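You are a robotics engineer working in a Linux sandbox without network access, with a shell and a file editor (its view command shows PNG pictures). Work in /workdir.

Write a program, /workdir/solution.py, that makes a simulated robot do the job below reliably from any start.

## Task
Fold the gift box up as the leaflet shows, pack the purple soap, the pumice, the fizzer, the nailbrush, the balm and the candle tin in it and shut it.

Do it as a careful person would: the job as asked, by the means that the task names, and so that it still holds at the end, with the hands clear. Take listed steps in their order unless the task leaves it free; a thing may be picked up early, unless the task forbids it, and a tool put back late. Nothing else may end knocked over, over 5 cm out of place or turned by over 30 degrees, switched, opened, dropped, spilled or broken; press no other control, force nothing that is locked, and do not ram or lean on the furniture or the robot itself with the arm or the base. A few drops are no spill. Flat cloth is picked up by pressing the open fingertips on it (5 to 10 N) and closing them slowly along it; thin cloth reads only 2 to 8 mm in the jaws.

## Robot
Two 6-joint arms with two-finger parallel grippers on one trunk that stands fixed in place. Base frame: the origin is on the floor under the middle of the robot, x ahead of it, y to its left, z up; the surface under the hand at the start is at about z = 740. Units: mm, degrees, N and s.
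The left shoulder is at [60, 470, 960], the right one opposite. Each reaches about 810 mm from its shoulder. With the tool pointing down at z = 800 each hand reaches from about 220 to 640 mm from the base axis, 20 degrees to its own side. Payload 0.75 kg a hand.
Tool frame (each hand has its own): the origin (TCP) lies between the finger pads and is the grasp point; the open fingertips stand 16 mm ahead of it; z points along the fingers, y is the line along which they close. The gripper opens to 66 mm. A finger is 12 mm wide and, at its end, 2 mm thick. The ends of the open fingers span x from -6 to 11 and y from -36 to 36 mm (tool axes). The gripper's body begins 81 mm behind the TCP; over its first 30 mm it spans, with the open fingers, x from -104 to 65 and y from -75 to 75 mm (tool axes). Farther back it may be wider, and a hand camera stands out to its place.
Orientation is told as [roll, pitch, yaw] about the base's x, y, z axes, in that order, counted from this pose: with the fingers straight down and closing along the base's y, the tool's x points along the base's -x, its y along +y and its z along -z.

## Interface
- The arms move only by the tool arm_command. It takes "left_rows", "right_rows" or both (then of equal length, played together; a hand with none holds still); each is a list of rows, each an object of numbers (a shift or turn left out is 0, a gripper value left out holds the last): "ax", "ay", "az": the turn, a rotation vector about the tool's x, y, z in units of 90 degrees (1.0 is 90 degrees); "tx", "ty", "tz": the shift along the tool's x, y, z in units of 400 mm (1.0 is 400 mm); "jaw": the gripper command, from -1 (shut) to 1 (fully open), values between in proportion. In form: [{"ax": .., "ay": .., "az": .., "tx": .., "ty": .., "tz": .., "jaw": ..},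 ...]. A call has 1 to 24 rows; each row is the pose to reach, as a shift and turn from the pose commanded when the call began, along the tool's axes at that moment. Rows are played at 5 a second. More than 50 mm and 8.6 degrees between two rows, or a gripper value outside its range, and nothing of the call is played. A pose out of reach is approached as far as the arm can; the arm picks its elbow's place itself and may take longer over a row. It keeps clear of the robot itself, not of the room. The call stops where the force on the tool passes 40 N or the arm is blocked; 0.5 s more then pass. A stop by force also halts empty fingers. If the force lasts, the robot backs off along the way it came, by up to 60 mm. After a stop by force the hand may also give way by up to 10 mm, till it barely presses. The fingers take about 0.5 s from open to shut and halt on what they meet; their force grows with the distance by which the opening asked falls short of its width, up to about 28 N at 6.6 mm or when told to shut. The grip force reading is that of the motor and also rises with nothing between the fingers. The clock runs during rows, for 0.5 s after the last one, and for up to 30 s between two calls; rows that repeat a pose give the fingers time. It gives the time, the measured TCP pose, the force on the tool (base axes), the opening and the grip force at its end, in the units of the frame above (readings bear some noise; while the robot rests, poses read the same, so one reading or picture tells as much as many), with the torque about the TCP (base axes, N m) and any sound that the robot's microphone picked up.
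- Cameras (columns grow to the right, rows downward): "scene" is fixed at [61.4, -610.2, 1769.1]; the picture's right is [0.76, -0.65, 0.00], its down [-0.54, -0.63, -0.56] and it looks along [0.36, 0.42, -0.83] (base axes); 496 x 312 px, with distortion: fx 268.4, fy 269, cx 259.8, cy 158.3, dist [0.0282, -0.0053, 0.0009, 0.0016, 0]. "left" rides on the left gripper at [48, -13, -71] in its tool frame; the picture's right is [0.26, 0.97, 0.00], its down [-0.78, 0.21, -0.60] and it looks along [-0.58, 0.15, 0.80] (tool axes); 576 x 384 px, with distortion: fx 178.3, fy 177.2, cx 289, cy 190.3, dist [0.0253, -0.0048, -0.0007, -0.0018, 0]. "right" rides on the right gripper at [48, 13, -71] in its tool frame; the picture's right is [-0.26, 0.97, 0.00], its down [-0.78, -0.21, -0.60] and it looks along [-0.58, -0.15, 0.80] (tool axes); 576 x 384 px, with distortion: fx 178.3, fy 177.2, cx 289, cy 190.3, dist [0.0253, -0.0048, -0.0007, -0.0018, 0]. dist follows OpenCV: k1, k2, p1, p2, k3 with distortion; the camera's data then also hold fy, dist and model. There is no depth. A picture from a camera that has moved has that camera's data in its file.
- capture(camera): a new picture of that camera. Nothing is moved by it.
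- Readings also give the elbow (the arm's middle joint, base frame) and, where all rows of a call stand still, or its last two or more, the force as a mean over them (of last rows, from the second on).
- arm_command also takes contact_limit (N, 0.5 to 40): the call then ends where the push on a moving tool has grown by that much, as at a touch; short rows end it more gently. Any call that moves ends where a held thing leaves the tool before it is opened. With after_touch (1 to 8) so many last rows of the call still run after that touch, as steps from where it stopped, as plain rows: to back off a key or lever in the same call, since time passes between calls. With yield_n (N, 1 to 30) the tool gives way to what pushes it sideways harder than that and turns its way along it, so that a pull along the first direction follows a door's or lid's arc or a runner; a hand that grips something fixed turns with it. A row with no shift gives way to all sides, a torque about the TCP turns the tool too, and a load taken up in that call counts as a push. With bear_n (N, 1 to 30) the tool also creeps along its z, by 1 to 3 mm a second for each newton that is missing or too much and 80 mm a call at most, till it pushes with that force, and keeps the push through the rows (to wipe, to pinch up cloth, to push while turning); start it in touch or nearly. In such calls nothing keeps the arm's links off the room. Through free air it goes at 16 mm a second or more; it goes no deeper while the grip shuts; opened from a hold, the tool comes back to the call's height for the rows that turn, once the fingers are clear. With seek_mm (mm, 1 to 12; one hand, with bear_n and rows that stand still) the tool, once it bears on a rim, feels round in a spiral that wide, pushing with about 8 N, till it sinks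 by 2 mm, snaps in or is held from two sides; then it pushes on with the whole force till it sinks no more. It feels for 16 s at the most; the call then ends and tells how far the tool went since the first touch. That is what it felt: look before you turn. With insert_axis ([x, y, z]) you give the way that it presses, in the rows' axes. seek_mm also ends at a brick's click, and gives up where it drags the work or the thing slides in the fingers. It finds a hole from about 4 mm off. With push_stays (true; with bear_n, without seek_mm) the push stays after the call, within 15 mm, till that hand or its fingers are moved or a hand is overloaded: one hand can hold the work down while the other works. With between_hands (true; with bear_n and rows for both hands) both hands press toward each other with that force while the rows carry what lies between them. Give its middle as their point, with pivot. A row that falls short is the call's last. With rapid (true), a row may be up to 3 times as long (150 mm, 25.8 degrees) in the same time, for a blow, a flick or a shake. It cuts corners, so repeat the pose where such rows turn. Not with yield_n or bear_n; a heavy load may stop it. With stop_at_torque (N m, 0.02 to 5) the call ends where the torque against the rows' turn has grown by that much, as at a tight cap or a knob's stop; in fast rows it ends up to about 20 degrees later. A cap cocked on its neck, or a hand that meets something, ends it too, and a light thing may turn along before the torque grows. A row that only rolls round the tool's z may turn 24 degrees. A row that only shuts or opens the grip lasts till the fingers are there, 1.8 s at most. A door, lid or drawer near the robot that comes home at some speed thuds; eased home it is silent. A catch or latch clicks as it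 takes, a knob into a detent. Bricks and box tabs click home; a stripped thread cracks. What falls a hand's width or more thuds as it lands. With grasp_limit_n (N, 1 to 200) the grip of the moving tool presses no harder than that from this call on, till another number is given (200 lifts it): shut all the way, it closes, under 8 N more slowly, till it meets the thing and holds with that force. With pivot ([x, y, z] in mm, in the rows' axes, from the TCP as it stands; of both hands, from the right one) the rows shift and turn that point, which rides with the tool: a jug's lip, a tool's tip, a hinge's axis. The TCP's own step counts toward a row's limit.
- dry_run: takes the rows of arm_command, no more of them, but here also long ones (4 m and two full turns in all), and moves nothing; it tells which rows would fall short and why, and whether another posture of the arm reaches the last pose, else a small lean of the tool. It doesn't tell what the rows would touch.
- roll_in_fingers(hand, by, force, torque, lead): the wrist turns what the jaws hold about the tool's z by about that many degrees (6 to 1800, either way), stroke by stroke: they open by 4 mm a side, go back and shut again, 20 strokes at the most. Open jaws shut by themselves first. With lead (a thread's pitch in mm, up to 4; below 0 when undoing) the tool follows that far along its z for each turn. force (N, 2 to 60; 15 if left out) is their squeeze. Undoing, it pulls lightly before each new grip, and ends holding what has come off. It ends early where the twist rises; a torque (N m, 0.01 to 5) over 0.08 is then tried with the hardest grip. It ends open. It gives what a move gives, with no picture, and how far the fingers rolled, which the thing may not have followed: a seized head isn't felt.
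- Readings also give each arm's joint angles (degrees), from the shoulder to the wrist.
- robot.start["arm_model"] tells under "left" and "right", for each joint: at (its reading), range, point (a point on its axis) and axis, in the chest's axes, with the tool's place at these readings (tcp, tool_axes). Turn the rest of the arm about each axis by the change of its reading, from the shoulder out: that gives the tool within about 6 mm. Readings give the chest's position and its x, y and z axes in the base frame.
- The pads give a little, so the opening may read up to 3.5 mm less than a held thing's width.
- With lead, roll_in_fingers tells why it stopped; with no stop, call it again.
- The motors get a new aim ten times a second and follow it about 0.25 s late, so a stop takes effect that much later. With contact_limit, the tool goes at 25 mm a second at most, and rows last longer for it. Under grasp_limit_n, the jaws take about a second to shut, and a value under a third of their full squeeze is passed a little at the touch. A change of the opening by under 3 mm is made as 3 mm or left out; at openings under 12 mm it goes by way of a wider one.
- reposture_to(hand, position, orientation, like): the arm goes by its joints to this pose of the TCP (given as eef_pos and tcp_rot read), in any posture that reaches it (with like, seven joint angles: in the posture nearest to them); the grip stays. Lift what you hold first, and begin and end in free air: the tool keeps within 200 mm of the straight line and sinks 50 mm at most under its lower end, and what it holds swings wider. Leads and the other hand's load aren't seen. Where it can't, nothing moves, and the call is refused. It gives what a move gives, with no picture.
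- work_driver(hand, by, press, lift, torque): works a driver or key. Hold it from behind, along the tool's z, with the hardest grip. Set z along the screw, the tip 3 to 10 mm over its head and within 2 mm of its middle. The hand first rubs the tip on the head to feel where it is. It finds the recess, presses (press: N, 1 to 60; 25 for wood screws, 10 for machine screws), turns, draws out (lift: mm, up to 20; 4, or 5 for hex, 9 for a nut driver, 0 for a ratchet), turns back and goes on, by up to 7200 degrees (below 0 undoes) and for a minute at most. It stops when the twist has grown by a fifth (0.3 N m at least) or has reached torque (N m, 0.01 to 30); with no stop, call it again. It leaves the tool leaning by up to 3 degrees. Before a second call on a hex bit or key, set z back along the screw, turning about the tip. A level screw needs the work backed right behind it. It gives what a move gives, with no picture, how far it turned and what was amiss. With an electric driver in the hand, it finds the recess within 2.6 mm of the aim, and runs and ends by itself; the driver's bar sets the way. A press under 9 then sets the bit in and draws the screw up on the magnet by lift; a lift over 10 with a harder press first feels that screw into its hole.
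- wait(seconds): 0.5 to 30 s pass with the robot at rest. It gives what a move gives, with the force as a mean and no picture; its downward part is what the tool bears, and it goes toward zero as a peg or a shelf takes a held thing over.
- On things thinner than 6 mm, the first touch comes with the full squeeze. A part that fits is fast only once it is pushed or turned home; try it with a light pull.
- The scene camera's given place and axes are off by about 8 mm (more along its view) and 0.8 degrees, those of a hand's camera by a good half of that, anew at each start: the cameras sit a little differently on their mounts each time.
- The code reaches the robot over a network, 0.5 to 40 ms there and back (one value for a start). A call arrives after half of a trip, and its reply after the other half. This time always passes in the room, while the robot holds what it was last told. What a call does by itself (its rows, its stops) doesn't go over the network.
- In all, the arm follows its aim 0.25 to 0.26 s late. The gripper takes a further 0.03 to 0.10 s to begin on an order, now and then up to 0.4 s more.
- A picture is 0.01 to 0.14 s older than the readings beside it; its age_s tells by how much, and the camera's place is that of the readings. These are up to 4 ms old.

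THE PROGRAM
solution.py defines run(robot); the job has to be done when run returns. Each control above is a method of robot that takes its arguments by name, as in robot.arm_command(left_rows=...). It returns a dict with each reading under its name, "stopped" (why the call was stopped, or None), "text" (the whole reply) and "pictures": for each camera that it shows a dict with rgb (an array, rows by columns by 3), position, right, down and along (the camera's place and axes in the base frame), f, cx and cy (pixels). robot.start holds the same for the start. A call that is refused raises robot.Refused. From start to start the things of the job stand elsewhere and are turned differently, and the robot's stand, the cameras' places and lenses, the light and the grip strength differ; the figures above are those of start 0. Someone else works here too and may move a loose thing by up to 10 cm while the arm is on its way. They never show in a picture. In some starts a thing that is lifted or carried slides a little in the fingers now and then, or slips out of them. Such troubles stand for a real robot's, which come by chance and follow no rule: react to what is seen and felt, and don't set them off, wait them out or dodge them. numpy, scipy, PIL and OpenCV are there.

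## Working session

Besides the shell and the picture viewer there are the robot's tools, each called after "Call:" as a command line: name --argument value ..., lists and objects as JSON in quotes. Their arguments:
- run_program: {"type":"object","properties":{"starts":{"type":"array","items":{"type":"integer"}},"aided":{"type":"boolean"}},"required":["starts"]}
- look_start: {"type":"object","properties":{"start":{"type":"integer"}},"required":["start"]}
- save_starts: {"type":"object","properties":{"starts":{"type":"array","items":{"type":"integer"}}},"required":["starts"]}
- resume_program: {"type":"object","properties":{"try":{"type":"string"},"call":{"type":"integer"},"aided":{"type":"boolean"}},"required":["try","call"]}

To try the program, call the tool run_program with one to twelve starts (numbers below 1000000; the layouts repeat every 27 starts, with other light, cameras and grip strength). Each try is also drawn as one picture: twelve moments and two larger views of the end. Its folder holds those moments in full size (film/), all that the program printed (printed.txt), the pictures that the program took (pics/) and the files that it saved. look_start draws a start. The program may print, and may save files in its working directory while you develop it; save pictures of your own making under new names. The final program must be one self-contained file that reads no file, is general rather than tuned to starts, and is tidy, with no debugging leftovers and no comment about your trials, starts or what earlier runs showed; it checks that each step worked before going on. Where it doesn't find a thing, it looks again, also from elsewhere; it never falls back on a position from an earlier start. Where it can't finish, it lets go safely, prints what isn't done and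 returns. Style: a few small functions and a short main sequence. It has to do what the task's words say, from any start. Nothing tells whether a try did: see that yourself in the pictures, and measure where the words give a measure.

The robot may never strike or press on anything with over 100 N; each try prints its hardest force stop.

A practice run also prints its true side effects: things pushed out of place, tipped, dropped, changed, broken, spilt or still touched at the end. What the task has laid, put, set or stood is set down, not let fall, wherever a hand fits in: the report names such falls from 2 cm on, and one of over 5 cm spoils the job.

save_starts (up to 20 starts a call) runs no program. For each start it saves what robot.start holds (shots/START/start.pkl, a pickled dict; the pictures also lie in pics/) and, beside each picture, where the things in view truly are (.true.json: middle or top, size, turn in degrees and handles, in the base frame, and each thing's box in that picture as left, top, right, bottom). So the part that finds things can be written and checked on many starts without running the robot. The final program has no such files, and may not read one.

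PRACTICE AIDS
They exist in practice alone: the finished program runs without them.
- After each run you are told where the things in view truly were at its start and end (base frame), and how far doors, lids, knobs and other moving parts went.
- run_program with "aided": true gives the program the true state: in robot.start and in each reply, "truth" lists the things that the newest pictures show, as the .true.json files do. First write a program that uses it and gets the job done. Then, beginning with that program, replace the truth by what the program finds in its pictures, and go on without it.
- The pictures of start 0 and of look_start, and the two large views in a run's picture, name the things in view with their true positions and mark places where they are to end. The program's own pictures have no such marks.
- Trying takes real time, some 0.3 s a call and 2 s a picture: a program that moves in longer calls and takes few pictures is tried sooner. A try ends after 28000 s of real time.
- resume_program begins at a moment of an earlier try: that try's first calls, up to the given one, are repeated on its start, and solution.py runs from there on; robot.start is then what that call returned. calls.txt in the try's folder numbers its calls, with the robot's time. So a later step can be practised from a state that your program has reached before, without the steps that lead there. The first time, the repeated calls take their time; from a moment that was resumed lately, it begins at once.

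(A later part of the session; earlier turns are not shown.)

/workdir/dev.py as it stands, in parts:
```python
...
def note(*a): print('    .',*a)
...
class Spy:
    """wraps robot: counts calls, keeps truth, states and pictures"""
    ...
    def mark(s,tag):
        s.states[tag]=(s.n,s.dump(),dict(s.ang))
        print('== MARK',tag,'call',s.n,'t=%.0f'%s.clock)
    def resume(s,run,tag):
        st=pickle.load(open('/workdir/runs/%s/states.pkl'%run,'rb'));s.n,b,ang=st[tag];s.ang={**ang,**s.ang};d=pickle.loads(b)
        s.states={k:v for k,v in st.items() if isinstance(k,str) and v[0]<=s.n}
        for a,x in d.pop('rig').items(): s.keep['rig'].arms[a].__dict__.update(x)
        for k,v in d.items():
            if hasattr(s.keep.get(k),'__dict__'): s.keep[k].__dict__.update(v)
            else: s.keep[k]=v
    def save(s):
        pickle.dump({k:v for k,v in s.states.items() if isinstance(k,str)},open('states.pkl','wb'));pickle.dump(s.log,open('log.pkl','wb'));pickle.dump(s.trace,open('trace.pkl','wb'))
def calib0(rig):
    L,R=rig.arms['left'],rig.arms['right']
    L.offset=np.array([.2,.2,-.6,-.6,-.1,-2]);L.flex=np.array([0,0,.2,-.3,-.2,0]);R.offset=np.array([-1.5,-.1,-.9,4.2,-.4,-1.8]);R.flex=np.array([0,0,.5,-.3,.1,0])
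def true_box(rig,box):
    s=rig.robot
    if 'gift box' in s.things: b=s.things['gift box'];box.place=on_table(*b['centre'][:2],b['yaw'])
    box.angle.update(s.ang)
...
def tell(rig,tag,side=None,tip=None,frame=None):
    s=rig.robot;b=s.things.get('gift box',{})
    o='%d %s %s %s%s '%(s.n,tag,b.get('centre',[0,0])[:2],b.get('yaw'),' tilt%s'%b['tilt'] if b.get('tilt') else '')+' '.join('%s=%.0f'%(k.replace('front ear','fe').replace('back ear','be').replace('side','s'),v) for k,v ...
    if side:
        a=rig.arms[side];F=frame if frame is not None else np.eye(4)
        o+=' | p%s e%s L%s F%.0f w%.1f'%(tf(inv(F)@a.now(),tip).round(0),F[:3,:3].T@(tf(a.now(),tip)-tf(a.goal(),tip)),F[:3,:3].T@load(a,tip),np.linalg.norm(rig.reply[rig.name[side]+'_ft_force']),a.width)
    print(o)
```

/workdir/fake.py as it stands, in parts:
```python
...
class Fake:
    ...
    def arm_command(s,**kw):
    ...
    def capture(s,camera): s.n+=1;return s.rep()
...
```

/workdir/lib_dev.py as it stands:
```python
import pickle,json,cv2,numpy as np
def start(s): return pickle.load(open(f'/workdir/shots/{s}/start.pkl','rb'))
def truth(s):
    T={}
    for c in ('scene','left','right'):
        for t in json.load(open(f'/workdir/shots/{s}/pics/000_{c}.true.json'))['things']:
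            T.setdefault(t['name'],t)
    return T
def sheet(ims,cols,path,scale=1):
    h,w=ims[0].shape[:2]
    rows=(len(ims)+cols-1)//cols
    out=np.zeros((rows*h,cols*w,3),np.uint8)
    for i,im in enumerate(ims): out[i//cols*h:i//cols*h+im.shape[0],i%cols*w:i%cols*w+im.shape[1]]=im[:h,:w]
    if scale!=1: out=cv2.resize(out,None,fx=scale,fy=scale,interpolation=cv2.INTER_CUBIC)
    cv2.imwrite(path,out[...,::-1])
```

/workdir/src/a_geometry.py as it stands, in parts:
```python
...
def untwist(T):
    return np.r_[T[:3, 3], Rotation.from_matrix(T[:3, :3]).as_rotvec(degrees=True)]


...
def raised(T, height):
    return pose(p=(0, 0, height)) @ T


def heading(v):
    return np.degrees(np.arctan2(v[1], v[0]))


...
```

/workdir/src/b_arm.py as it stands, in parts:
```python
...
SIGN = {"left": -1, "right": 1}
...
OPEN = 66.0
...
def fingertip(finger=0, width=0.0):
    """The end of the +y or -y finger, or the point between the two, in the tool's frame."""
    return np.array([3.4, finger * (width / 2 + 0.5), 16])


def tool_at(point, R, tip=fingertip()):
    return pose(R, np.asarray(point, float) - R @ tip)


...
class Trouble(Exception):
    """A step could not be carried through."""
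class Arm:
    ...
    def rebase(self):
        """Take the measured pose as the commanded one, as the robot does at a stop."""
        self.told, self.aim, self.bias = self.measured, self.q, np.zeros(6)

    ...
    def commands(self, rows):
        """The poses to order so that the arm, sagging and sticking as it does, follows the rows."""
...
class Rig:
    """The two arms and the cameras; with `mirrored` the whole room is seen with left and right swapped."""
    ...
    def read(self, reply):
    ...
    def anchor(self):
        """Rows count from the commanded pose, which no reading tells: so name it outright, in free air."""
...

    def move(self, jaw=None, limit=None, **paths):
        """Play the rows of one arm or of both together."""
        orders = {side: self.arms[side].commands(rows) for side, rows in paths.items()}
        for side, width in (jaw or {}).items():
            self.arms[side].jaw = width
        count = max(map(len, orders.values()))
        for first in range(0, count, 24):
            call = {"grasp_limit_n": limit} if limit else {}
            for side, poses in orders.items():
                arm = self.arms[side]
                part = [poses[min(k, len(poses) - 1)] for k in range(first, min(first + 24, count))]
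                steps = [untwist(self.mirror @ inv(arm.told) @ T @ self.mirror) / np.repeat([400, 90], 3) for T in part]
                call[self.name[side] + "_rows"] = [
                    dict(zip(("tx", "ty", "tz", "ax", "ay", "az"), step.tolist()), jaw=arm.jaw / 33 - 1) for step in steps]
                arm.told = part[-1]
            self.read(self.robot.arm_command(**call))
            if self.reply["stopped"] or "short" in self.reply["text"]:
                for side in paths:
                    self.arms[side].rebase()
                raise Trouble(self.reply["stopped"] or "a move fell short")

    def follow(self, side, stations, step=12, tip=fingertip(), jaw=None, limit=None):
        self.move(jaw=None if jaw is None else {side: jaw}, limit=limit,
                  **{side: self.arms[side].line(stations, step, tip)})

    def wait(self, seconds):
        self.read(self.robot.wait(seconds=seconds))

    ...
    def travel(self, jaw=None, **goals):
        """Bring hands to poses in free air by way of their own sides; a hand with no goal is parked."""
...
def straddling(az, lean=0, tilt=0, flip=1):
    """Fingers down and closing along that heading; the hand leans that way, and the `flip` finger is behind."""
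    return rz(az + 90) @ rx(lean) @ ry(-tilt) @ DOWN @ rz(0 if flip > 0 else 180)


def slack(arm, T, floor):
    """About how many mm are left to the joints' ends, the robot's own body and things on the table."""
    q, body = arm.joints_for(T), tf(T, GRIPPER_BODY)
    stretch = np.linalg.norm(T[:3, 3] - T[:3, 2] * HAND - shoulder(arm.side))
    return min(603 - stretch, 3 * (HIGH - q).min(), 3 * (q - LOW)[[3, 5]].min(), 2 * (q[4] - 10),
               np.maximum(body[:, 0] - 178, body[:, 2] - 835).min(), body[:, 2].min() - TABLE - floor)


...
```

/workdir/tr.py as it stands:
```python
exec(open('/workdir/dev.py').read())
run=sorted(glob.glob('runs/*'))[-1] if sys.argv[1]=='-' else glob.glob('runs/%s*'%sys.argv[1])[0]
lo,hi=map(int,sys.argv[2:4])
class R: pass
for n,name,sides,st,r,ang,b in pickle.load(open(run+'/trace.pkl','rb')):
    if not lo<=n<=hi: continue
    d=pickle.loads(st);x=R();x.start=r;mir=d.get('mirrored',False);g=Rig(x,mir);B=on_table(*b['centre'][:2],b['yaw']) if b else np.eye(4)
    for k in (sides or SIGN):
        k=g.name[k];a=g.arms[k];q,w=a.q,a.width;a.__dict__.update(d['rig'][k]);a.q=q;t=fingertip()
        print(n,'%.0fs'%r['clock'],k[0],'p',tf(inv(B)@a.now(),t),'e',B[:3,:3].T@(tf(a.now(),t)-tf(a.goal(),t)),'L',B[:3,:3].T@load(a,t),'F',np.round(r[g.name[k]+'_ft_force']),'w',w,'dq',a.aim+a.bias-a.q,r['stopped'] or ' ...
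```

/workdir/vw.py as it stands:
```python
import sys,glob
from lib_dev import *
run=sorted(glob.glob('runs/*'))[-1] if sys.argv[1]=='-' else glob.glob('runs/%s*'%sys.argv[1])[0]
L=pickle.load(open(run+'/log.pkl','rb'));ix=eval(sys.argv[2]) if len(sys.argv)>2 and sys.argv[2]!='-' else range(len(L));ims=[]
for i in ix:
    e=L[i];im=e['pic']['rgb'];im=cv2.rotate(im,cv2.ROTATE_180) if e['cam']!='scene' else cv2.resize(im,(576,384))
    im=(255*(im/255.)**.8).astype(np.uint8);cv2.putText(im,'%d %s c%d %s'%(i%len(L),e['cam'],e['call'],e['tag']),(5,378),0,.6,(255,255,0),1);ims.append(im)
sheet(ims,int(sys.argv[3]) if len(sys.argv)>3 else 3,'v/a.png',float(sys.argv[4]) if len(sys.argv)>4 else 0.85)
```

View /workdir/v/a.png

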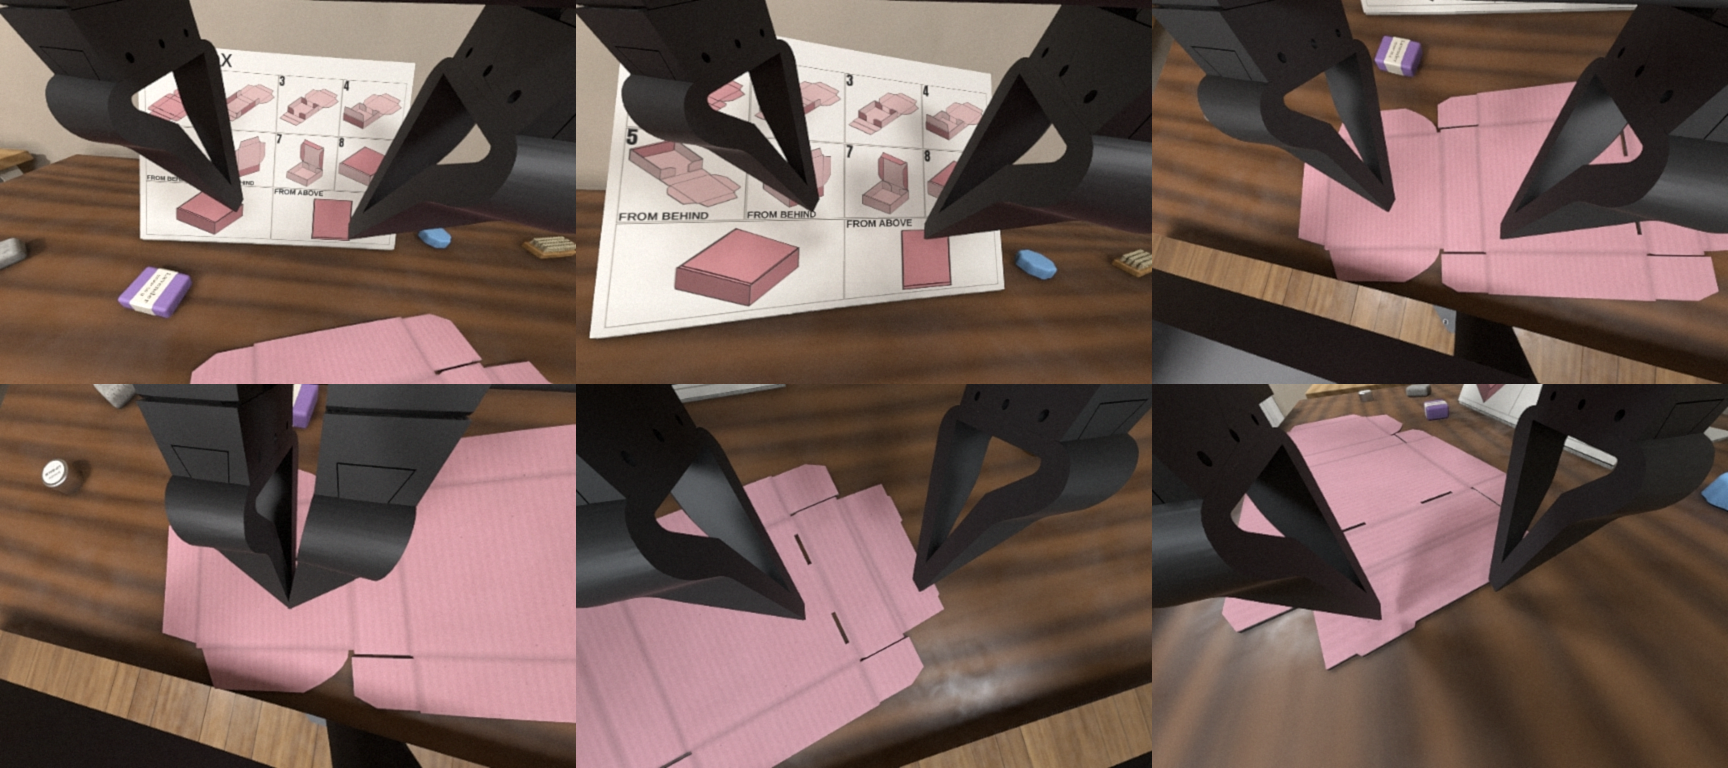

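```bash
cd /workdir; mkdir -p old; cp src/e_fold.py old/e_fold_v1.py; python3 - <<'E'
s=open('src/b_arm.py').read()
old=s[s.index('    def move(self, jaw=None'):s.index('    def follow(')]
new='''    def move(self, jaw=None, limit=None, **paths):
        """Play the rows of one arm or of both together; a list of jaw widths is spread over the rows."""
        orders = {side: self.arms[side].commands(rows) for side, rows in paths.items()}
        count = max(map(len, orders.values()))
        for first in range(0, count, 24):
            call = {"grasp_limit_n": limit} if limit else {}
            for side, poses in orders.items():
                arm, rows = self.arms[side], []
                widths = np.atleast_1d((jaw or {}).get(side, arm.jaw))
                for k in range(first, min(first + 24, count)):
                    T = poses[min(k, len(poses) - 1)]
                    step = untwist(self.mirror @ inv(arm.told) @ T @ self.mirror) / np.repeat([400, 90], 3)
                    arm.jaw = float(np.interp(k + 1, np.linspace(0, count, len(widths)), widths))
                    rows.append(dict(zip(("tx", "ty", "tz", "ax", "ay", "az"), step.tolist()), jaw=arm.jaw / 33 - 1))
                arm.told, call[self.name[side] + "_rows"] = T, rows
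            self.read(self.robot.arm_command(**call))
            if self.reply["stopped"] or "short" in self.reply["text"]:
                for side in paths:
                    self.arms[side].rebase()
                raise Trouble(self.reply["stopped"] or "a move fell short")

'''
s=s.replace(old,new)
s+='''

def roomiest(rig, options):
    """Of the options (hand, poses, cost, floor, result), the result with most room."""
    rated = [(min(30, *(slack(rig.arms[side], T, floor) for T in poses)), cost, result)
             for side, poses, cost, floor, result in options]
    room, _, result = max(rated, key=lambda r: (r[0] > 0, r[0] - r[1]))
    note("room %.0f" % room)
    if room < 0:
        raise Trouble("no hand gets there")
    return result
'''
open('src/b_arm.py','w').write(s)
E
cat > src/e_fold.py <<'E'

# ---------------------------------------------------------------- folding


def down(force):
    return np.array([0, 0, -float(force)])


class Astride:
    """A hand set across a crease; its places are those of the finger on the crease's inner side."""

    def __init__(self, box, name, side, along, tilt, flip):
        self.box, self.name, self.side, self.along, self.tilt, self.flip = box, name, side, along, tilt, flip

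    def tip(self, width):
        return fingertip(-self.flip, width)

    def at(self, out, lean, width, height=0):
        crease = self.box.crease(self.name)
        R = straddling(heading(-crease[:3, 0]), lean, self.tilt, self.flip)
        return tool_at(tf(crease, (out, self.along, height)), R, self.tip(width))


def hand_across(rig, box, names, alongs, sides=SIGN):
    options = []
    for way in itertools.product(names, sides, alongs, (-24, -12, 0, 12, 24), (1, -1)):
        hand = Astride(box, *way)
        poses = [hand.at(0, -3, 50), hand.at(0, 43, 50), hand.at(0, 40, 3), hand.at(-50, 35, 66), hand.at(-50, 35, 20)]
        options.append((hand.side, poses, 0.4 * abs(hand.tilt) + 0.05 * abs(hand.along), -5, hand))
    return roomiest(rig, options)


def lever(rig, hand, width, lean=-2.5, press=16, squeeze=14):
    """Prise a flat panel off the table: pinch it between its crease and its edge, and lean over."""
    side, tip, box = hand.side, hand.tip(width - 2), hand.box
    flat = hand.at(1, lean, width - 2)
    rig.follow(side, [raised(flat, 10), flat, (flat, down(press))], 10, tip, jaw=min(OPEN, width + 14))
    tell(rig, "down", side, tip, box.crease(hand.name))
    rig.follow(side, [(flat, down(press))] * 5, tip=tip, jaw=width - 12, limit=squeeze)
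    tell(rig, "shut", side, tip, box.crease(hand.name))
    rig.follow(side, [(hand.at(1, a, width - 2), down(press)) for a in (10, 20, 30, 43)], 12, tip)
    rig.wait(1.5)
    peek(rig, side)
    tell(rig, "leant", side, tip, box.crease(hand.name))
    rig.follow(side, [raised(hand.at(1, 43, width - 2), 14), raised(hand.at(1, 25, width - 2), 45)], 14, tip, jaw=OPEN, limit=200)


def pinch_up(rig, hand, lean=40):
    """Close the jaws on a prised-up panel, so that it stands up between them, and lean it over."""
    side, box = hand.side, hand.box
    start = hand.at(-5, 0, OPEN)
    rig.follow(side, [raised(start, 30), raised(start, 8), start, (start, down(14))], 12, hand.tip(OPEN), jaw=OPEN)
    tell(rig, "down", side, hand.tip(OPEN), box.crease(hand.name))
    rig.follow(side, [(hand.at(-3, 0, w), down(14)) for w in np.linspace(60, 3, 10)], tip=hand.tip(30), jaw=[OPEN, 0, 0][:2])
    peek(rig, side)
    tell(rig, "shut", side, hand.tip(3), box.crease(hand.name))
    rig.follow(side, [(hand.at(-3, a, 3, 1), down(4)) for a in np.linspace(0, lean, 5)], tip=hand.tip(3))
    rig.wait(2)
    peek(rig, side)
    tell(rig, "leant", side, hand.tip(3), box.crease(hand.name))
    rig.follow(side, [hand.at(-3, a, 3, 2) for a in np.linspace(lean, -10, 5)], tip=hand.tip(3))


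def press_over(rig, hand, inside, lean, width):
    """One finger holds the card down while the other pushes the panel over toward it."""
    side, box = hand.side, hand.box
    start = hand.at(-inside, lean, OPEN)
    rig.follow(side, [hand.at(-25, 0, OPEN, 65), hand.at(-30, 5, OPEN, 35), hand.at(-inside, lean, OPEN, 8), start, (start, down(20))], 12, hand.tip(OPEN), jaw=OPEN)
    peek(rig, side)
    tell(rig, "down", side, hand.tip(OPEN), box.crease(hand.name))
    rig.follow(side, [(hand.at(-inside, lean, w), down(20)) for w in np.linspace(OPEN, width, 10)], tip=hand.tip(width), jaw=[OPEN, width])
    rig.wait(3)
    peek(rig, side)
    tell(rig, "over", side, hand.tip(width), box.crease(hand.name))
    rig.follow(side, [(hand.at(-inside, lean, w), down(14)) for w in np.linspace(width, OPEN, 6)], tip=hand.tip(width), jaw=[width, OPEN])
    rig.follow(side, [hand.at(-inside, lean, OPEN, 8), hand.at(-30, 5, OPEN, 35), hand.at(-30, 0, OPEN, 75)], 14)
E
cat >> dev.py <<'E'
def peek(rig,side): rig.robot.capture(camera=rig.name[side])
def look(rig,box,side): peek(rig,side);true_box(rig,box)
def begin(robot,resume=None):
    s=Spy(robot);rig=Rig(s);box=Box(np.eye(4));s.keep.update(rig=rig,box=box);calib0(rig)
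    if resume: s.resume(*resume);rig.read(s.start)
    true_box(rig,box);return s,rig,box
def session(body,resume=None):
    def run(robot):
        s,rig,box=begin(robot,resume)
        try: body(s,rig,box)
        except Exception: print(traceback.format_exc()[-500:])
        s.save()
    return run
E
cat > solution.py <<'E'
exec(open('/workdir/dev.py').read())
def body(s,rig,box):
    rig.travel();rig.anchor()
    h=hand_across(rig,box,['side+','side-'],(-50,0,50));side=h.side;print(h.name,side,h.along,h.tilt,h.flip)
    rig.travel(jaw={side:OPEN},**{side:h.at(0,0,50,120)});rig.follow(side,[h.at(0,0,50,45)],25);look(rig,box,side)
    lever(rig,h,51);look(rig,box,side);tell(rig,'levered');s.mark('lev')
    pinch_up(rig,h)
    rig.follow(side,[h.at(-15,-10,OPEN,10),h.at(-25,0,OPEN,70)],jaw=OPEN);look(rig,box,side);tell(rig,'pinched');s.mark('pin')
    press_over(rig,h,50,35,40);look(rig,box,side);tell(rig,'pressed');s.mark('pre')
run=session(body)
E
sed -i '/^_slide=slide/,/^    _slide/d' fake.py; python3 fake.py
```

```text
    . room 24
side+ left 50 12 1
== MARK lev call 14 t=23
== MARK pin call 23 t=42
== MARK pre call 31 t=58
robot time 58.199999999999996 cpu 0.43730688095092773
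```

Call:
run_program --starts '[0]' --aided true

```text
start 0: the program ran to its end; ended at 65 s after 31 calls; force stops 0; side effects: none; picture: runs/032_start0/film.png
truly, at the start (base frame, mm): gift box middle [390.0, 13.0, 741.0], turned 12.0 degrees; purple soap middle [550.0, 255.0, 750.0], turned 81.0 degrees; gift box inside top [389.0, 14.0, 743.0], turned 12.0 degrees; pumice middle [572.0, 496.0, 750.0], turned 145.0 degrees; fizzer middle [681.0, -171.0, 749.0], turned 29.0 degrees; nailbrush middle [674.0, -369.0, 751.0], turned 100.0 degrees; balm middle [423.0, 543.0, 749.0], turned 128.0 degrees; candle tin middle [529.0, -372.0, 749.0], turned -107.0 degrees; gift box left back ear middle [256.0, 104.0, 741.0], turned to 0.0 degrees (shut 90.0, open 0.0); gift box back wall middle [365.0, 127.0, 741.0], turned to -0.0 degrees (shut 90.0, open 0.0); gift box left lid wing middle [242.0, 219.0, 741.0], turned to 0.0 degrees (shut 90.0, open 0.0); gift box left side middle [280.0, -11.0, 741.0], turned to 0.0 degrees (shut 90.0, open 0.0); gift box lid middle [342.0, 237.0, 741.0], turned to 0.0 degrees (shut 90.0, open 0.0); gift box right back ear middle [475.0, 150.0, 741.0], turned to 0.0 degrees (shut 90.0, open 0.0); gift box right lid wing middle [441.0, 261.0, 741.0], turned to 0.0 degrees (shut 90.0, open 0.0); gift box lid flap middle [320.0, 342.0, 741.0], turned to 0.0 degrees (shut 90.0, open 0.0)
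truly, at the end (base frame, mm): gift box middle [397.0, 23.0, 741.0], turned 12.0 degrees; gift box inside top [397.0, 24.0, 743.0], turned 12.0 degrees; fizzer middle [681.0, -171.0, 749.0], turned 29.0 degrees; nailbrush middle [674.0, -369.0, 751.0], turned 100.0 degrees; balm middle [423.0, 543.0, 749.0], turned 128.0 degrees; candle tin middle [529.0, -372.0, 749.0], turned -107.0 degrees; gift box right side middle [507.0, 45.0, 742.0], turned to 0.2 degrees (shut 90.0, open 0.0); gift box right back ear middle [483.0, 160.0, 742.0], turned to 0.8 degrees (shut 90.0, open 0.0); gift box back wall middle [373.0, 138.0, 742.0], turned to 0.0 degrees (shut 90.0, open 0.0); gift box right front ear middle [530.0, -70.0, 742.0], turned to 0.4 degrees (shut 90.0, open 0.0); gift box right lid wing middle [450.0, 271.0, 742.0], turned to 0.1 degrees (shut 90.0, open 0.0); gift box front wall middle [421.0, -92.0, 742.0], turned to 0.1 degrees (shut 90.0, open 0.0); gift box lid middle [350.0, 247.0, 742.0], turned to -0.0 degrees (shut 90.0, open 0.0); gift box left side middle [287.0, 0.0, 742.0], turned to 0.3 degrees (shut 90.0, open 0.0); gift box wall top middle [426.0, -120.0, 742.0], turned to 0.0 degrees (shut 90.0, open 0.0); gift box left back ear middle [264.0, 114.0, 742.0], turned to 0.2 degrees (shut 90.0, open 0.0)
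truly, parts that move: gift box left back ear turns from 90 (shut) to 0 (open) degrees: 0 at the start, 0 to 0.2 on the way, 0.2 at the end; gift box back wall turns from 90 (shut) to 0 (open) degrees: -0 at the start, -0 to 0.1 on the way, 0 at the end; gift box left lid wing turns from 90 (shut) to 0 (open) degrees: 0 at the start, 0 to 0 on the way, 0 at the end; gift box left side turns from 90 (shut) to 0 (open) degrees: 0 at the start, 0 to 0.3 on the way, 0.3 at the end; gift box lid turns from 90 (shut) to 0 (open) degrees: 0 at the start, -0.1 to 0 on the way, -0 at the end; gift box right back ear turns from 90 (shut) to 0 (open) degrees: 0 at the start, 0 to 0.8 on the way, 0.8 at the end; gift box right lid wing turns from 90 (shut) to 0 (open) degrees: 0 at the start, 0 to 0.1 on the way, 0.1 at the end; gift box lid flap turns from 90 (shut) to 0 (open) degrees: 0 at the start, 0 to 0 on the way, 0 at the end
    . room 24
side+ left 50 12 1
8 down [390.0, 13.0] 12.0  | p[ 1. 52. -1.] e[-0.4  2.2 -0.9] L[  2.2  -3.5 -17.4] F21 w66.0
9 shut [393.0, 13.0] 12.0  | p[ 0. 52. -1.] e[-1.   1.9 -1.1] L[  2.   -2.9 -16.9] F24 w56.1
12 leant [393.0, 14.0] 12.0  | p[-1. 52. -4.] e[-1.9  1.9 -3.8] L[ -0.1   0.6 -14.2] F18 w36.0
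14 levered [387.0, 15.0] 12.0 
== MARK lev call 14 t=28
15 down [387.0, 15.0] 12.0  | p[-4. 51. -0.] e[ 0.8  1.3 -0.4] L[ -1.    1.1 -12.8] F18 w65.6
17 shut [383.0, 18.0] 13.0 be+=1 | p[ 7. 57. -0.] e[ 9.5  6.8 -0.2] L[ -1.7  -1.2 -13.9] F14 w0.0
20 leant [382.0, 18.0] 13.0 be+=1 | p[-5. 50. -0.] e[-1.7  0.4 -1.4] L[-1.1  2.2 -2.9] F6 w0.0
23 pinched [399.0, 20.0] 12.0 be+=1
== MARK pin call 23 t=48
25 down [399.0, 20.0] 12.0 be+=1 | p[-51.  49.  -0.] e[-1.1 -1.2 -0.2] L[ -0.    0.5 -19.2] F23 w63.2
28 over [400.0, 21.0] 12.0 be+=1 | p[-48.  49.   1.] e[ 1.6 -0.6  0.8] L[  1.3  -3.1 -21.7] F27 w39.8
31 pressed [397.0, 23.0] 12.0 be+=1
== MARK pre call 31 t=65
```

```bash
cd /workdir; python3 tr.py - 7 13; python3 vw.py - "[0,1,2]" 3 1.0
```

```text
8 13s l p [112.1  52.   -0.5] e [-0.4  2.  -0.9] L [  2.7  -3.6 -17.5] F [-2.  2. 21.] w 66.0 dq [-0.   2.2  0.8 -0.4 -0.1  0. ] 
9 20s l p [108.5  52.5  -0.7] e [-1.   1.8 -1.1] L [  3.1  -4.1 -17.7] F [-6.  4. 23.] w 56.1 dq [-0.1  2.1  0.9 -0.3 -0.3 -0.3] 
10 24s l p [100.8  51.3  14.7] e [-1.8  1.6 -3.8] L [  2.   -2.5 -14.7] F [ 3. -3. 17.] w 36.4 dq [-0.1  1.9  1.   0.6 -0.1  0.5] 
11 26s l p [100.7  51.2  14.7] e [-1.9  1.6 -3.8] L [  0.2   0.2 -14. ] F [ 3. -3. 18.] w 36.0 dq [-0.2  1.8  0.9  1.3 -0.4 -0. ] 
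11 26s r p [-110.3 -399.1  286.7] e [-2.1  0.8  0.9] L [ 5.6 -0.3 -2.8] F [-1.  1.  0.] w 66.0 dq [-0.3  0.5 -0.3  0.2 -0.  -0.4] 
13 28s l p [113.9  47.8  58.2] e [1.2 0.4 1.1] L [-1.1  1.1 -0.7] F [ 1. -1. -4.] w 66.0 dq [-0.   0.1 -0.2  0.8  0.2 -0.6] 
```

View /workdir/v/a.png

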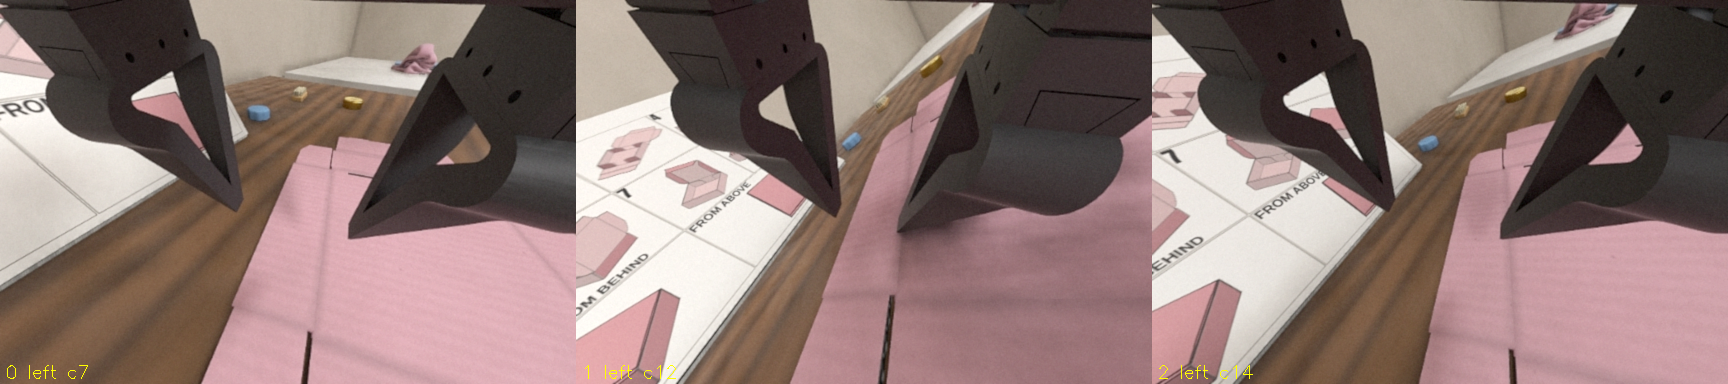

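```bash
cd /workdir; cat > solution.py <<'E'
exec(open('/workdir/dev.py').read())
def body(s,rig,box):
    rig.travel();rig.anchor()
    h=hand_across(rig,box,['side+','side-'],(-50,0,50));side=h.side;a=rig.arms[side]
    rig.travel(jaw={side:OPEN},**{side:h.at(0,0,50,120)});rig.follow(side,[h.at(0,0,50,45)],25);look(rig,box,side)
    for lean,press,sq,out in ((-2.5,16,22,1),(-1,16,14,1),(-1,16,22,1),(0.5,16,22,1),(-1,24,22,1),(-1,16,200,1),(-1,16,22,-3),(-4,16,22,1)):
        true_box(rig,box);tip=h.tip(49);flat=h.at(out,lean,49);C=box.crease(h.name);P=down(press)
        rig.follow(side,[raised(flat,10),flat,(flat,P)],10,tip,jaw=60);o='%s z%.1f'%((lean,press,sq,out),tf(a.now(),tip)[2]-740)
        def st():
            true_box(rig,box);return ' |w%.1f f%.0f x%.1f z%.1f'%(a.width,a.squeeze,*tf(inv(box.crease(h.name))@a.now(),h.tip(a.width))[[0,2]])
        rig.follow(side,[(flat,P)],tip=tip,jaw=42,limit=sq);rig.wait(1);o+=st()
        for l in (2,5,10):
            rig.follow(side,[(h.at(out,x,49),P) for x in (l-1,l)],12,tip);o+=st()
        peek(rig,side);print(o,'a%.0f'%s.ang[h.name])
        rig.follow(side,[raised(h.at(out,5,49),4),raised(flat,14)],10,tip,jaw=60,limit=200)
run=session(body)
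E
python3 fake.py | tail -1
```

```text
robot time 18.5 cpu 0.22896957397460938
```

Call:
resume_program --try "029_start0" --call 3 --aided true

```text
start 0: the program ran to its end; ended at 118 s after 71 calls; force stops 0; side effects: none; picture: runs/033_start0/film.png
truly, at the start (base frame, mm): gift box middle [390.0, 13.0, 741.0], turned 12.0 degrees; purple soap middle [550.0, 255.0, 750.0], turned 81.0 degrees; gift box inside top [389.0, 14.0, 743.0], turned 12.0 degrees; pumice middle [572.0, 496.0, 750.0], turned 145.0 degrees; fizzer middle [681.0, -171.0, 749.0], turned 29.0 degrees; nailbrush middle [674.0, -369.0, 751.0], turned 100.0 degrees; balm middle [423.0, 543.0, 749.0], turned 128.0 degrees; candle tin middle [529.0, -372.0, 749.0], turned -107.0 degrees; gift box left back ear middle [256.0, 104.0, 741.0], turned to 0.0 degrees (shut 90.0, open 0.0); gift box back wall middle [365.0, 127.0, 741.0], turned to -0.0 degrees (shut 90.0, open 0.0); gift box left lid wing middle [242.0, 219.0, 741.0], turned to 0.0 degrees (shut 90.0, open 0.0); gift box left side middle [280.0, -11.0, 741.0], turned to 0.0 degrees (shut 90.0, open 0.0); gift box lid middle [342.0, 237.0, 741.0], turned to 0.0 degrees (shut 90.0, open 0.0); gift box right back ear middle [475.0, 150.0, 741.0], turned to 0.0 degrees (shut 90.0, open 0.0); gift box right lid wing middle [441.0, 261.0, 741.0], turned to 0.0 degrees (shut 90.0, open 0.0); gift box lid flap middle [320.0, 342.0, 741.0], turned to 0.0 degrees (shut 90.0, open 0.0)
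truly, at the end (base frame, mm): gift box middle [352.0, 14.0, 741.0], turned 16.0 degrees; gift box inside top [351.0, 16.0, 743.0], turned 16.0 degrees; pumice middle [572.0, 496.0, 750.0], turned 145.0 degrees; fizzer middle [681.0, -171.0, 749.0], turned 29.0 degrees; nailbrush middle [674.0, -369.0, 751.0], turned 100.0 degrees; balm middle [423.0, 543.0, 749.0], turned 128.0 degrees; candle tin middle [529.0, -372.0, 749.0], turned -107.0 degrees; gift box right side middle [460.0, 45.0, 742.0], turned to 0.0 degrees (shut 90.0, open 0.0); gift box right back ear middle [428.0, 157.0, 742.0], turned to 1.0 degrees (shut 90.0, open 0.0); gift box back wall middle [320.0, 127.0, 741.0], turned to 0.0 degrees (shut 90.0, open 0.0); gift box right front ear middle [491.0, -68.0, 742.0], turned to 0.5 degrees (shut 90.0, open 0.0); gift box right lid wing middle [387.0, 266.0, 742.0], turned to 0.0 degrees (shut 90.0, open 0.0); gift box front wall middle [384.0, -98.0, 742.0], turned to 0.4 degrees (shut 90.0, open 0.0); gift box lid middle [290.0, 235.0, 741.0], turned to -0.0 degrees (shut 90.0, open 0.0); gift box wall top middle [391.0, -126.0, 742.0], turned to -0.1 degrees (shut 90.0, open 0.0); gift box left side middle [244.0, -16.0, 742.0], turned to 0.1 degrees (shut 90.0, open 0.0)
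truly, parts that move: gift box left back ear turns from 90 (shut) to 0 (open) degrees: 0 at the start, 0 to 0 on the way, 0 at the end; gift box back wall turns from 90 (shut) to 0 (open) degrees: -0 at the start, -0 to 0.3 on the way, 0 at the end; gift box left lid wing turns from 90 (shut) to 0 (open) degrees: 0 at the start, 0 to 0 on the way, 0 at the end; gift box left side turns from 90 (shut) to 0 (open) degrees: 0 at the start, 0 to 0.1 on the way, 0.1 at the end; gift box lid turns from 90 (shut) to 0 (open) degrees: 0 at the start, -0.3 to 0 on the way, -0 at the end; gift box right back ear turns from 90 (shut) to 0 (open) degrees: 0 at the start, 0 to 1 on the way, 1 at the end; gift box right lid wing turns from 90 (shut) to 0 (open) degrees: 0 at the start, 0 to 0 on the way, 0 at the end; gift box lid flap turns from 90 (shut) to 0 (open) degrees: 0 at the start, 0 to 0 on the way, 0 at the end
    . room 24
(-2.5, 16, 22, 1) z0.4 |w47.3 f13 x2.0 z-1.0 |w45.6 f10 x3.3 z-0.3 |w45.6 f9 x3.1 z-0.2 |w42.2 f0 x2.8 z-0.4 a0
(-1, 16, 14, 1) z0.5 |w54.1 f13 x-5.5 z-0.9 |w41.8 f0 x3.5 z-0.6 |w41.8 f0 x3.8 z-0.5 |w41.5 f0 x3.7 z0.0 a0
(-1, 16, 22, 1) z0.9 |w46.6 f14 x2.5 z-0.4 |w44.5 f8 x4.2 z-0.2 |w41.5 f0 x4.6 z-0.3 |w41.1 f0 x4.5 z-0.2 a0
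(0.5, 16, 22, 1) z0.9 |w43.5 f4 x-2.4 z-0.6 |w42.8 f2 x-2.2 z-0.5 |w42.5 f1 x-2.2 z-0.3 |w42.5 f0 x-2.1 z-0.1 a0
(-1, 24, 22, 1) z0.5 |w54.7 f22 x-6.1 z-0.8 |w47.6 f17 x1.4 z-0.4 |w47.3 f17 x1.6 z-0.2 |w47.3 f17 x1.1 z-0.0 a12
(-1, 16, 200, 1) z0.8 |w46.2 f14 x2.7 z-0.5 |w44.5 f8 x4.3 z-0.1 |w44.5 f8 x4.1 z0.3 |w41.1 f0 x4.8 z-0.1 a0
(-1, 16, 22, -3) z1.0 |w45.9 f11 x2.2 z-0.4 |w45.2 f9 x4.1 z0.2 |w41.5 f0 x4.2 z-0.1 |w41.5 f0 x3.7 z0.2 a0
(-4, 16, 22, 1) z1.4 |w44.2 f6 x5.3 z-0.2 |w43.9 f5 x5.3 z0.5 |w41.5 f0 x4.5 z0.0 |w41.5 f0 x4.5 z0.0 a0
```

```bash
cd /workdir; cat > solution.py <<'E'
exec(open('/workdir/dev.py').read())
def body(s,rig,box):
    rig.travel();rig.anchor()
    h=hand_across(rig,box,['side+','side-'],(-50,0,50));side=h.side;a=rig.arms[side]
    rig.travel(jaw={side:OPEN},**{side:h.at(0,0,50,120)});rig.follow(side,[h.at(0,0,50,45)],25);look(rig,box,side)
    W=51
    for lean,press,push,mode in ((-3,16,0,'s'),(-3,20,0,'s'),(-3,24,0,'s'),(-3,16,4,'s'),(-3,20,4,'s'),(-3,24,0,12),(-3,20,4,12),(-5,20,4,'s'),(-1.5,20,4,'s'),(-3,12,3,'s')):
        true_box(rig,box);tip=h.tip(60);flat=h.at(W+3-66,lean,66);C=box.crease(h.name);P=down(press);Q=P-push*C[:3,0]
        rig.follow(side,[raised(flat,10),flat,(flat,P)],10,tip,jaw=66);o='%s'%((lean,press,push,mode),)
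        def st():
            true_box(rig,box);return ' |w%.1f f%.0f x%.1f'%(a.width,a.squeeze,tf(inv(box.crease(h.name))@a.now(),h.tip(a.width))[0])
        if mode=='s':
            rig.follow(side,[(h.at(-10,lean,61),P),(h.at(-10,lean,61),Q)],tip=tip,jaw=W+5);o+=st()
            rig.follow(side,[(h.at(x,l,W-x),Q) for x,l in zip(np.linspace(-10,-6,5),np.linspace(lean,3,5))],tip=tip,jaw=[W+5,W+1]);o+=st()
            rig.follow(side,[(h.at(x,l,W-x),Q) for x,l in zip(np.linspace(-6,-1,5),np.linspace(3,10,5))],tip=tip,jaw=[W+1,W-5]);o+=st()
        else:
            rig.follow(side,[(h.at(-10,lean,61),Q)],tip=tip,jaw=40,limit=mode);rig.wait(1);o+=st()
            rig.follow(side,[(h.at(-10,l,61),Q) for l in np.linspace(lean,3,5)],tip=tip);o+=st()
            rig.follow(side,[(h.at(-10,l,61),Q) for l in np.linspace(3,10,5)],tip=tip);o+=st()
        peek(rig,side);print(o,'a%.0f'%s.ang[h.name],s.things['gift box']['centre'][:2])
        rig.follow(side,[h.at(-2,2,53,2),h.at(-2,2,53,6)],10,tip,limit=200);rig.follow(side,[raised(flat,14)],jaw=66)
run=session(body)
E
python3 fake.py | tail -1
```

```text
robot time 17.799999999999997 cpu 0.2671823501586914
```

Call:
resume_program --try "029_start0" --call 3 --aided true

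```text
start 0: the program ran to its end; ended at 114 s after 79 calls; force stops 0; side effects: none; picture: runs/034_start0/film.png
truly, at the start (base frame, mm): gift box middle [390.0, 13.0, 741.0], turned 12.0 degrees; purple soap middle [550.0, 255.0, 750.0], turned 81.0 degrees; gift box inside top [389.0, 14.0, 743.0], turned 12.0 degrees; pumice middle [572.0, 496.0, 750.0], turned 145.0 degrees; fizzer middle [681.0, -171.0, 749.0], turned 29.0 degrees; nailbrush middle [674.0, -369.0, 751.0], turned 100.0 degrees; balm middle [423.0, 543.0, 749.0], turned 128.0 degrees; candle tin middle [529.0, -372.0, 749.0], turned -107.0 degrees; gift box left back ear middle [256.0, 104.0, 741.0], turned to 0.0 degrees (shut 90.0, open 0.0); gift box back wall middle [365.0, 127.0, 741.0], turned to -0.0 degrees (shut 90.0, open 0.0); gift box left lid wing middle [242.0, 219.0, 741.0], turned to 0.0 degrees (shut 90.0, open 0.0); gift box left side middle [280.0, -11.0, 741.0], turned to 0.0 degrees (shut 90.0, open 0.0); gift box lid middle [342.0, 237.0, 741.0], turned to 0.0 degrees (shut 90.0, open 0.0); gift box right back ear middle [475.0, 150.0, 741.0], turned to 0.0 degrees (shut 90.0, open 0.0); gift box right lid wing middle [441.0, 261.0, 741.0], turned to 0.0 degrees (shut 90.0, open 0.0); gift box lid flap middle [320.0, 342.0, 741.0], turned to 0.0 degrees (shut 90.0, open 0.0)
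truly, at the end (base frame, mm): gift box middle [366.0, 14.0, 741.0], turned 16.0 degrees; gift box inside top [365.0, 16.0, 743.0], turned 16.0 degrees; pumice middle [572.0, 496.0, 750.0], turned 145.0 degrees; fizzer middle [681.0, -171.0, 749.0], turned 29.0 degrees; nailbrush middle [674.0, -369.0, 751.0], turned 100.0 degrees; balm middle [423.0, 543.0, 749.0], turned 128.0 degrees; candle tin middle [529.0, -372.0, 749.0], turned -107.0 degrees; gift box right side middle [474.0, 46.0, 742.0], turned to 1.9 degrees (shut 90.0, open 0.0); gift box right back ear middle [441.0, 158.0, 743.0], turned to 0.8 degrees (shut 90.0, open 0.0); gift box back wall middle [333.0, 127.0, 742.0], turned to 0.0 degrees (shut 90.0, open 0.0); gift box right front ear middle [506.0, -67.0, 743.0], turned to 0.6 degrees (shut 90.0, open 0.0); gift box right lid wing middle [399.0, 266.0, 742.0], turned to 0.0 degrees (shut 90.0, open 0.0); gift box front wall middle [399.0, -98.0, 742.0], turned to 0.2 degrees (shut 90.0, open 0.0); gift box lid middle [302.0, 234.0, 742.0], turned to -0.0 degrees (shut 90.0, open 0.0); gift box wall top middle [407.0, -126.0, 742.0], turned to -0.1 degrees (shut 90.0, open 0.0); gift box left side middle [258.0, -17.0, 742.0], turned to 0.2 degrees (shut 90.0, open 0.0)
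truly, parts that move: gift box left back ear turns from 90 (shut) to 0 (open) degrees: 0 at the start, 0 to 0 on the way, 0 at the end; gift box back wall turns from 90 (shut) to 0 (open) degrees: -0 at the start, -0 to 0.3 on the way, 0 at the end; gift box left lid wing turns from 90 (shut) to 0 (open) degrees: 0 at the start, 0 to 0 on the way, 0 at the end; gift box left side turns from 90 (shut) to 0 (open) degrees: 0 at the start, 0 to 0.2 on the way, 0.2 at the end; gift box lid turns from 90 (shut) to 0 (open) degrees: 0 at the start, -0.3 to 0 on the way, -0 at the end; gift box right back ear turns from 90 (shut) to 0 (open) degrees: 0 at the start, 0 to 1.2 on the way, 0.8 at the end; gift box right lid wing turns from 90 (shut) to 0 (open) degrees: 0 at the start, 0 to 0 on the way, 0 at the end; gift box lid flap turns from 90 (shut) to 0 (open) degrees: 0 at the start, 0 to 0 on the way, 0 at the end
    . room 24
(-3, 16, 0, 's') |w58.5 f6 x-10.0 |w54.1 f6 x-4.9 |w49.0 f8 x-0.6 a12 [391.0, 13.0]
(-3, 20, 0, 's') |w59.2 f9 x-10.4 |w56.4 f11 x-8.2 |w46.6 f0 x0.1 a1 [391.0, 14.0]
(-3, 24, 0, 's') |w60.2 f11 x-10.9 |w57.8 f13 x-9.0 |w47.9 f0 x-2.3 a1 [391.0, 15.0]
(-3, 16, 4, 's') |w58.5 f6 x-9.8 |w56.1 f11 x-7.5 |w47.6 f0 x0.6 a0 [389.0, 14.0]
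(-3, 20, 4, 's') |w58.8 f8 x-9.6 |w57.1 f10 x-9.0 |w50.0 f8 x-1.1 a12 [389.0, 13.0]
(-3, 24, 0, 12) |w59.5 f11 x-10.4 |w57.8 f10 x-9.1 |w57.5 f11 x-9.2 a15 [389.0, 14.0]
(-3, 20, 4, 12) |w56.1 f10 x-7.1 |w55.8 f10 x-6.1 |w55.1 f11 x-6.0 a14 [382.0, 15.0]
(-5, 20, 4, 's') |w57.1 f4 x-1.6 |w53.4 f0 x-1.6 |w45.2 f0 x-1.0 a1 [376.0, 14.0]
(-1.5, 20, 4, 's') |w58.8 f7 x-9.9 |w51.3 f8 x-2.0 |w49.6 f10 x-1.2 a12 [371.0, 14.0]
(-3, 12, 3, 's') |w57.1 f5 x-8.5 |w54.7 f6 x-5.6 |w49.3 f8 x-0.5 a12 [367.0, 14.0]
```

```bash
cd /workdir; python3 - <<'E'
s=open('src/e_fold.py').read()
old=s[s.index('def lever('):s.index('def pinch_up(')]
new='''def lever(rig, hand, width, lean=-3, press=22, squeeze=12, end=43):
    """Prise a flat panel off the table: one finger stands inside its crease, the other lifts its edge."""
    side, box, opening = hand.side, hand.box, min(OPEN, width + 15)
    flat, tip = hand.at(width + 3 - opening, lean, opening), hand.tip(opening - 6)
    rig.follow(side, [raised(flat, 10), flat, (flat, down(press))], 10, tip, jaw=opening)
    rig.follow(side, [(flat, down(press))], tip=tip, jaw=width - 10, limit=squeeze)
    rig.wait(1)
    tell(rig, "shut", side, hand.tip(rig.arms[side].width + 2), box.crease(hand.name))
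    out = width + 5 - opening
    for leans in (np.linspace(lean, 10, 8), (15, 20, 25), (30, 35, end)):
        rig.follow(side, [(hand.at(out, a, opening - 5), down(press)) for a in leans], 12, tip)
        peek(rig, side)
        tell(rig, "leant f%.0f" % rig.arms[side].squeeze, side, hand.tip(rig.arms[side].width + 2), box.crease(hand.name))
    rig.wait(1.5)
    rig.follow(side, [hand.at(out, end, opening - 5, 3), hand.at(out, end - 5, opening, 15)], 14, tip)
    rig.follow(side, [hand.at(out, 10, opening, 45)], 14, tip, jaw=OPEN, limit=200)


'''
open('src/e_fold.py','w').write(s.replace(old,new).replace("start = hand.at(-5, 0, OPEN)","start = hand.at(-8, -1.5, OPEN)").replace("down(14))], 12, hand.tip(OPEN)","down(20))], 12, hand.tip(OPEN)").replace("[(hand.at(-3, 0, w), down(14)) for w in np.linspace(60, 3, 10)], tip=hand.tip(30), jaw=[OPEN, 0, 0][:2]","[(hand.at(-3, -1.5, w), down(20)) for w in np.linspace(60, 3, 12)], tip=hand.tip(30), jaw=[OPEN, 0]"))
E
cat > solution.py <<'E'
exec(open('/workdir/dev.py').read())
def body(s,rig,box):
    rig.travel();rig.anchor()
    h=hand_across(rig,box,['side+','side-'],(-50,0,50));side=h.side;print(h.name,side,h.along,h.tilt,h.flip)
    rig.travel(jaw={side:OPEN},**{side:h.at(0,0,50,120)});rig.follow(side,[h.at(0,0,50,45)],25);look(rig,box,side)
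    lever(rig,h,51);look(rig,box,side);tell(rig,'levered');s.mark('lev')
    if box.angle[h.name]<8: return
    pinch_up(rig,h)
    rig.follow(side,[h.at(-15,-10,OPEN,10),h.at(-25,0,OPEN,70)],jaw=OPEN);look(rig,box,side);tell(rig,'pinched');s.mark('pin')
    press_over(rig,h,50,35,40);look(rig,box,side);tell(rig,'pressed');s.mark('pre')
run=session(body)
E
python3 fake.py | tail -3
```

```text
side+ left 50 12 1
== MARK lev call 20 t=27
robot time 27.2 cpu 0.28906774520874023
```

Call:
run_program --starts '[0]' --aided true

```text
start 0: the program ran to its end; ended at 33 s after 20 calls; force stops 0; side effects: none; picture: runs/035_start0/film.png
truly, at the start (base frame, mm): gift box middle [390.0, 13.0, 741.0], turned 12.0 degrees; purple soap middle [550.0, 255.0, 750.0], turned 81.0 degrees; gift box inside top [389.0, 14.0, 743.0], turned 12.0 degrees; pumice middle [572.0, 496.0, 750.0], turned 145.0 degrees; fizzer middle [681.0, -171.0, 749.0], turned 29.0 degrees; nailbrush middle [674.0, -369.0, 751.0], turned 100.0 degrees; balm middle [423.0, 543.0, 749.0], turned 128.0 degrees; candle tin middle [529.0, -372.0, 749.0], turned -107.0 degrees; gift box left back ear middle [256.0, 104.0, 741.0], turned to 0.0 degrees (shut 90.0, open 0.0); gift box back wall middle [365.0, 127.0, 741.0], turned to -0.0 degrees (shut 90.0, open 0.0); gift box left lid wing middle [242.0, 219.0, 741.0], turned to 0.0 degrees (shut 90.0, open 0.0); gift box left side middle [280.0, -11.0, 741.0], turned to 0.0 degrees (shut 90.0, open 0.0); gift box lid middle [342.0, 237.0, 741.0], turned to 0.0 degrees (shut 90.0, open 0.0); gift box right back ear middle [475.0, 150.0, 741.0], turned to 0.0 degrees (shut 90.0, open 0.0); gift box right lid wing middle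 [441.0, 261.0, 741.0], turned to 0.0 degrees (shut 90.0, open 0.0); gift box lid flap middle [320.0, 342.0, 741.0], turned to 0.0 degrees (shut 90.0, open 0.0)
truly, at the end (base frame, mm): gift box middle [393.0, 14.0, 741.0], turned 12.0 degrees; gift box inside top [392.0, 16.0, 743.0], turned 12.0 degrees; pumice middle [572.0, 496.0, 750.0], turned 145.0 degrees; fizzer middle [681.0, -171.0, 749.0], turned 29.0 degrees; nailbrush middle [674.0, -369.0, 751.0], turned 100.0 degrees; balm middle [423.0, 543.0, 749.0], turned 128.0 degrees; candle tin middle [529.0, -372.0, 749.0], turned -107.0 degrees; gift box right side middle [502.0, 38.0, 742.0], turned to 0.1 degrees (shut 90.0, open 0.0); gift box right back ear middle [477.0, 152.0, 742.0], turned to 0.1 degrees (shut 90.0, open 0.0); gift box back wall middle [368.0, 129.0, 742.0], turned to 0.0 degrees (shut 90.0, open 0.0); gift box right front ear middle [527.0, -77.0, 742.0], turned to 0.0 degrees (shut 90.0, open 0.0); gift box right lid wing middle [443.0, 263.0, 742.0], turned to 0.0 degrees (shut 90.0, open 0.0); gift box front wall middle [418.0, -100.0, 742.0], turned to 0.2 degrees (shut 90.0, open 0.0); gift box lid middle [344.0, 238.0, 742.0], turned to -0.0 degrees (shut 90.0, open 0.0); gift box wall top middle [424.0, -129.0, 742.0], turned to -0.0 degrees (shut 90.0, open 0.0); gift box left side middle [283.0, -10.0, 741.0], turned to -0.0 degrees (shut 90.0, open 0.0)
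truly, parts that move: gift box left back ear turns from 90 (shut) to 0 (open) degrees: 0 at the start, 0 to 0 on the way, 0 at the end; gift box back wall turns from 90 (shut) to 0 (open) degrees: -0 at the start, -0 to 0.2 on the way, 0 at the end; gift box left lid wing turns from 90 (shut) to 0 (open) degrees: 0 at the start, 0 to 0 on the way, 0 at the end; gift box left side turns from 90 (shut) to 0 (open) degrees: 0 at the start, 0 to 0 on the way, -0 at the end; gift box lid turns from 90 (shut) to 0 (open) degrees: 0 at the start, -0.1 to 0 on the way, -0 at the end; gift box right back ear turns from 90 (shut) to 0 (open) degrees: 0 at the start, 0 to 0.1 on the way, 0.1 at the end; gift box right lid wing turns from 90 (shut) to 0 (open) degrees: 0 at the start, 0 to 0 on the way, 0 at the end; gift box lid flap turns from 90 (shut) to 0 (open) degrees: 0 at the start, 0 to 0 on the way, 0 at the end
    . room 24
side+ left 50 12 1
10 shut [393.0, 13.0] 12.0  | p[-8. 52. -1.] e[ 1.8  1.6 -0.7] L[  0.2  -1.  -21.1] F31 w59.5
12 leant f10 [393.0, 13.0] 12.0 s+=14 | p[-9. 52. -0.] e[ 1.1  2.  -0.4] L[  0.6  -1.6 -22.9] F17 w58.8
14 leant f0 [393.0, 13.0] 12.0  | p[-9. 52. -0.] e[-6.9  1.6 -4.1] L[  4.6  -5.  -23.5] F16 w40.5
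16 leant f0 [393.0, 13.0] 12.0  | p[-9. 51. -0.] e[-6.4  1.2 -7.1] L[  6.8  -8.3 -22.7] F24 w38.8
20 levered [393.0, 14.0] 12.0 
== MARK lev call 20 t=33
```

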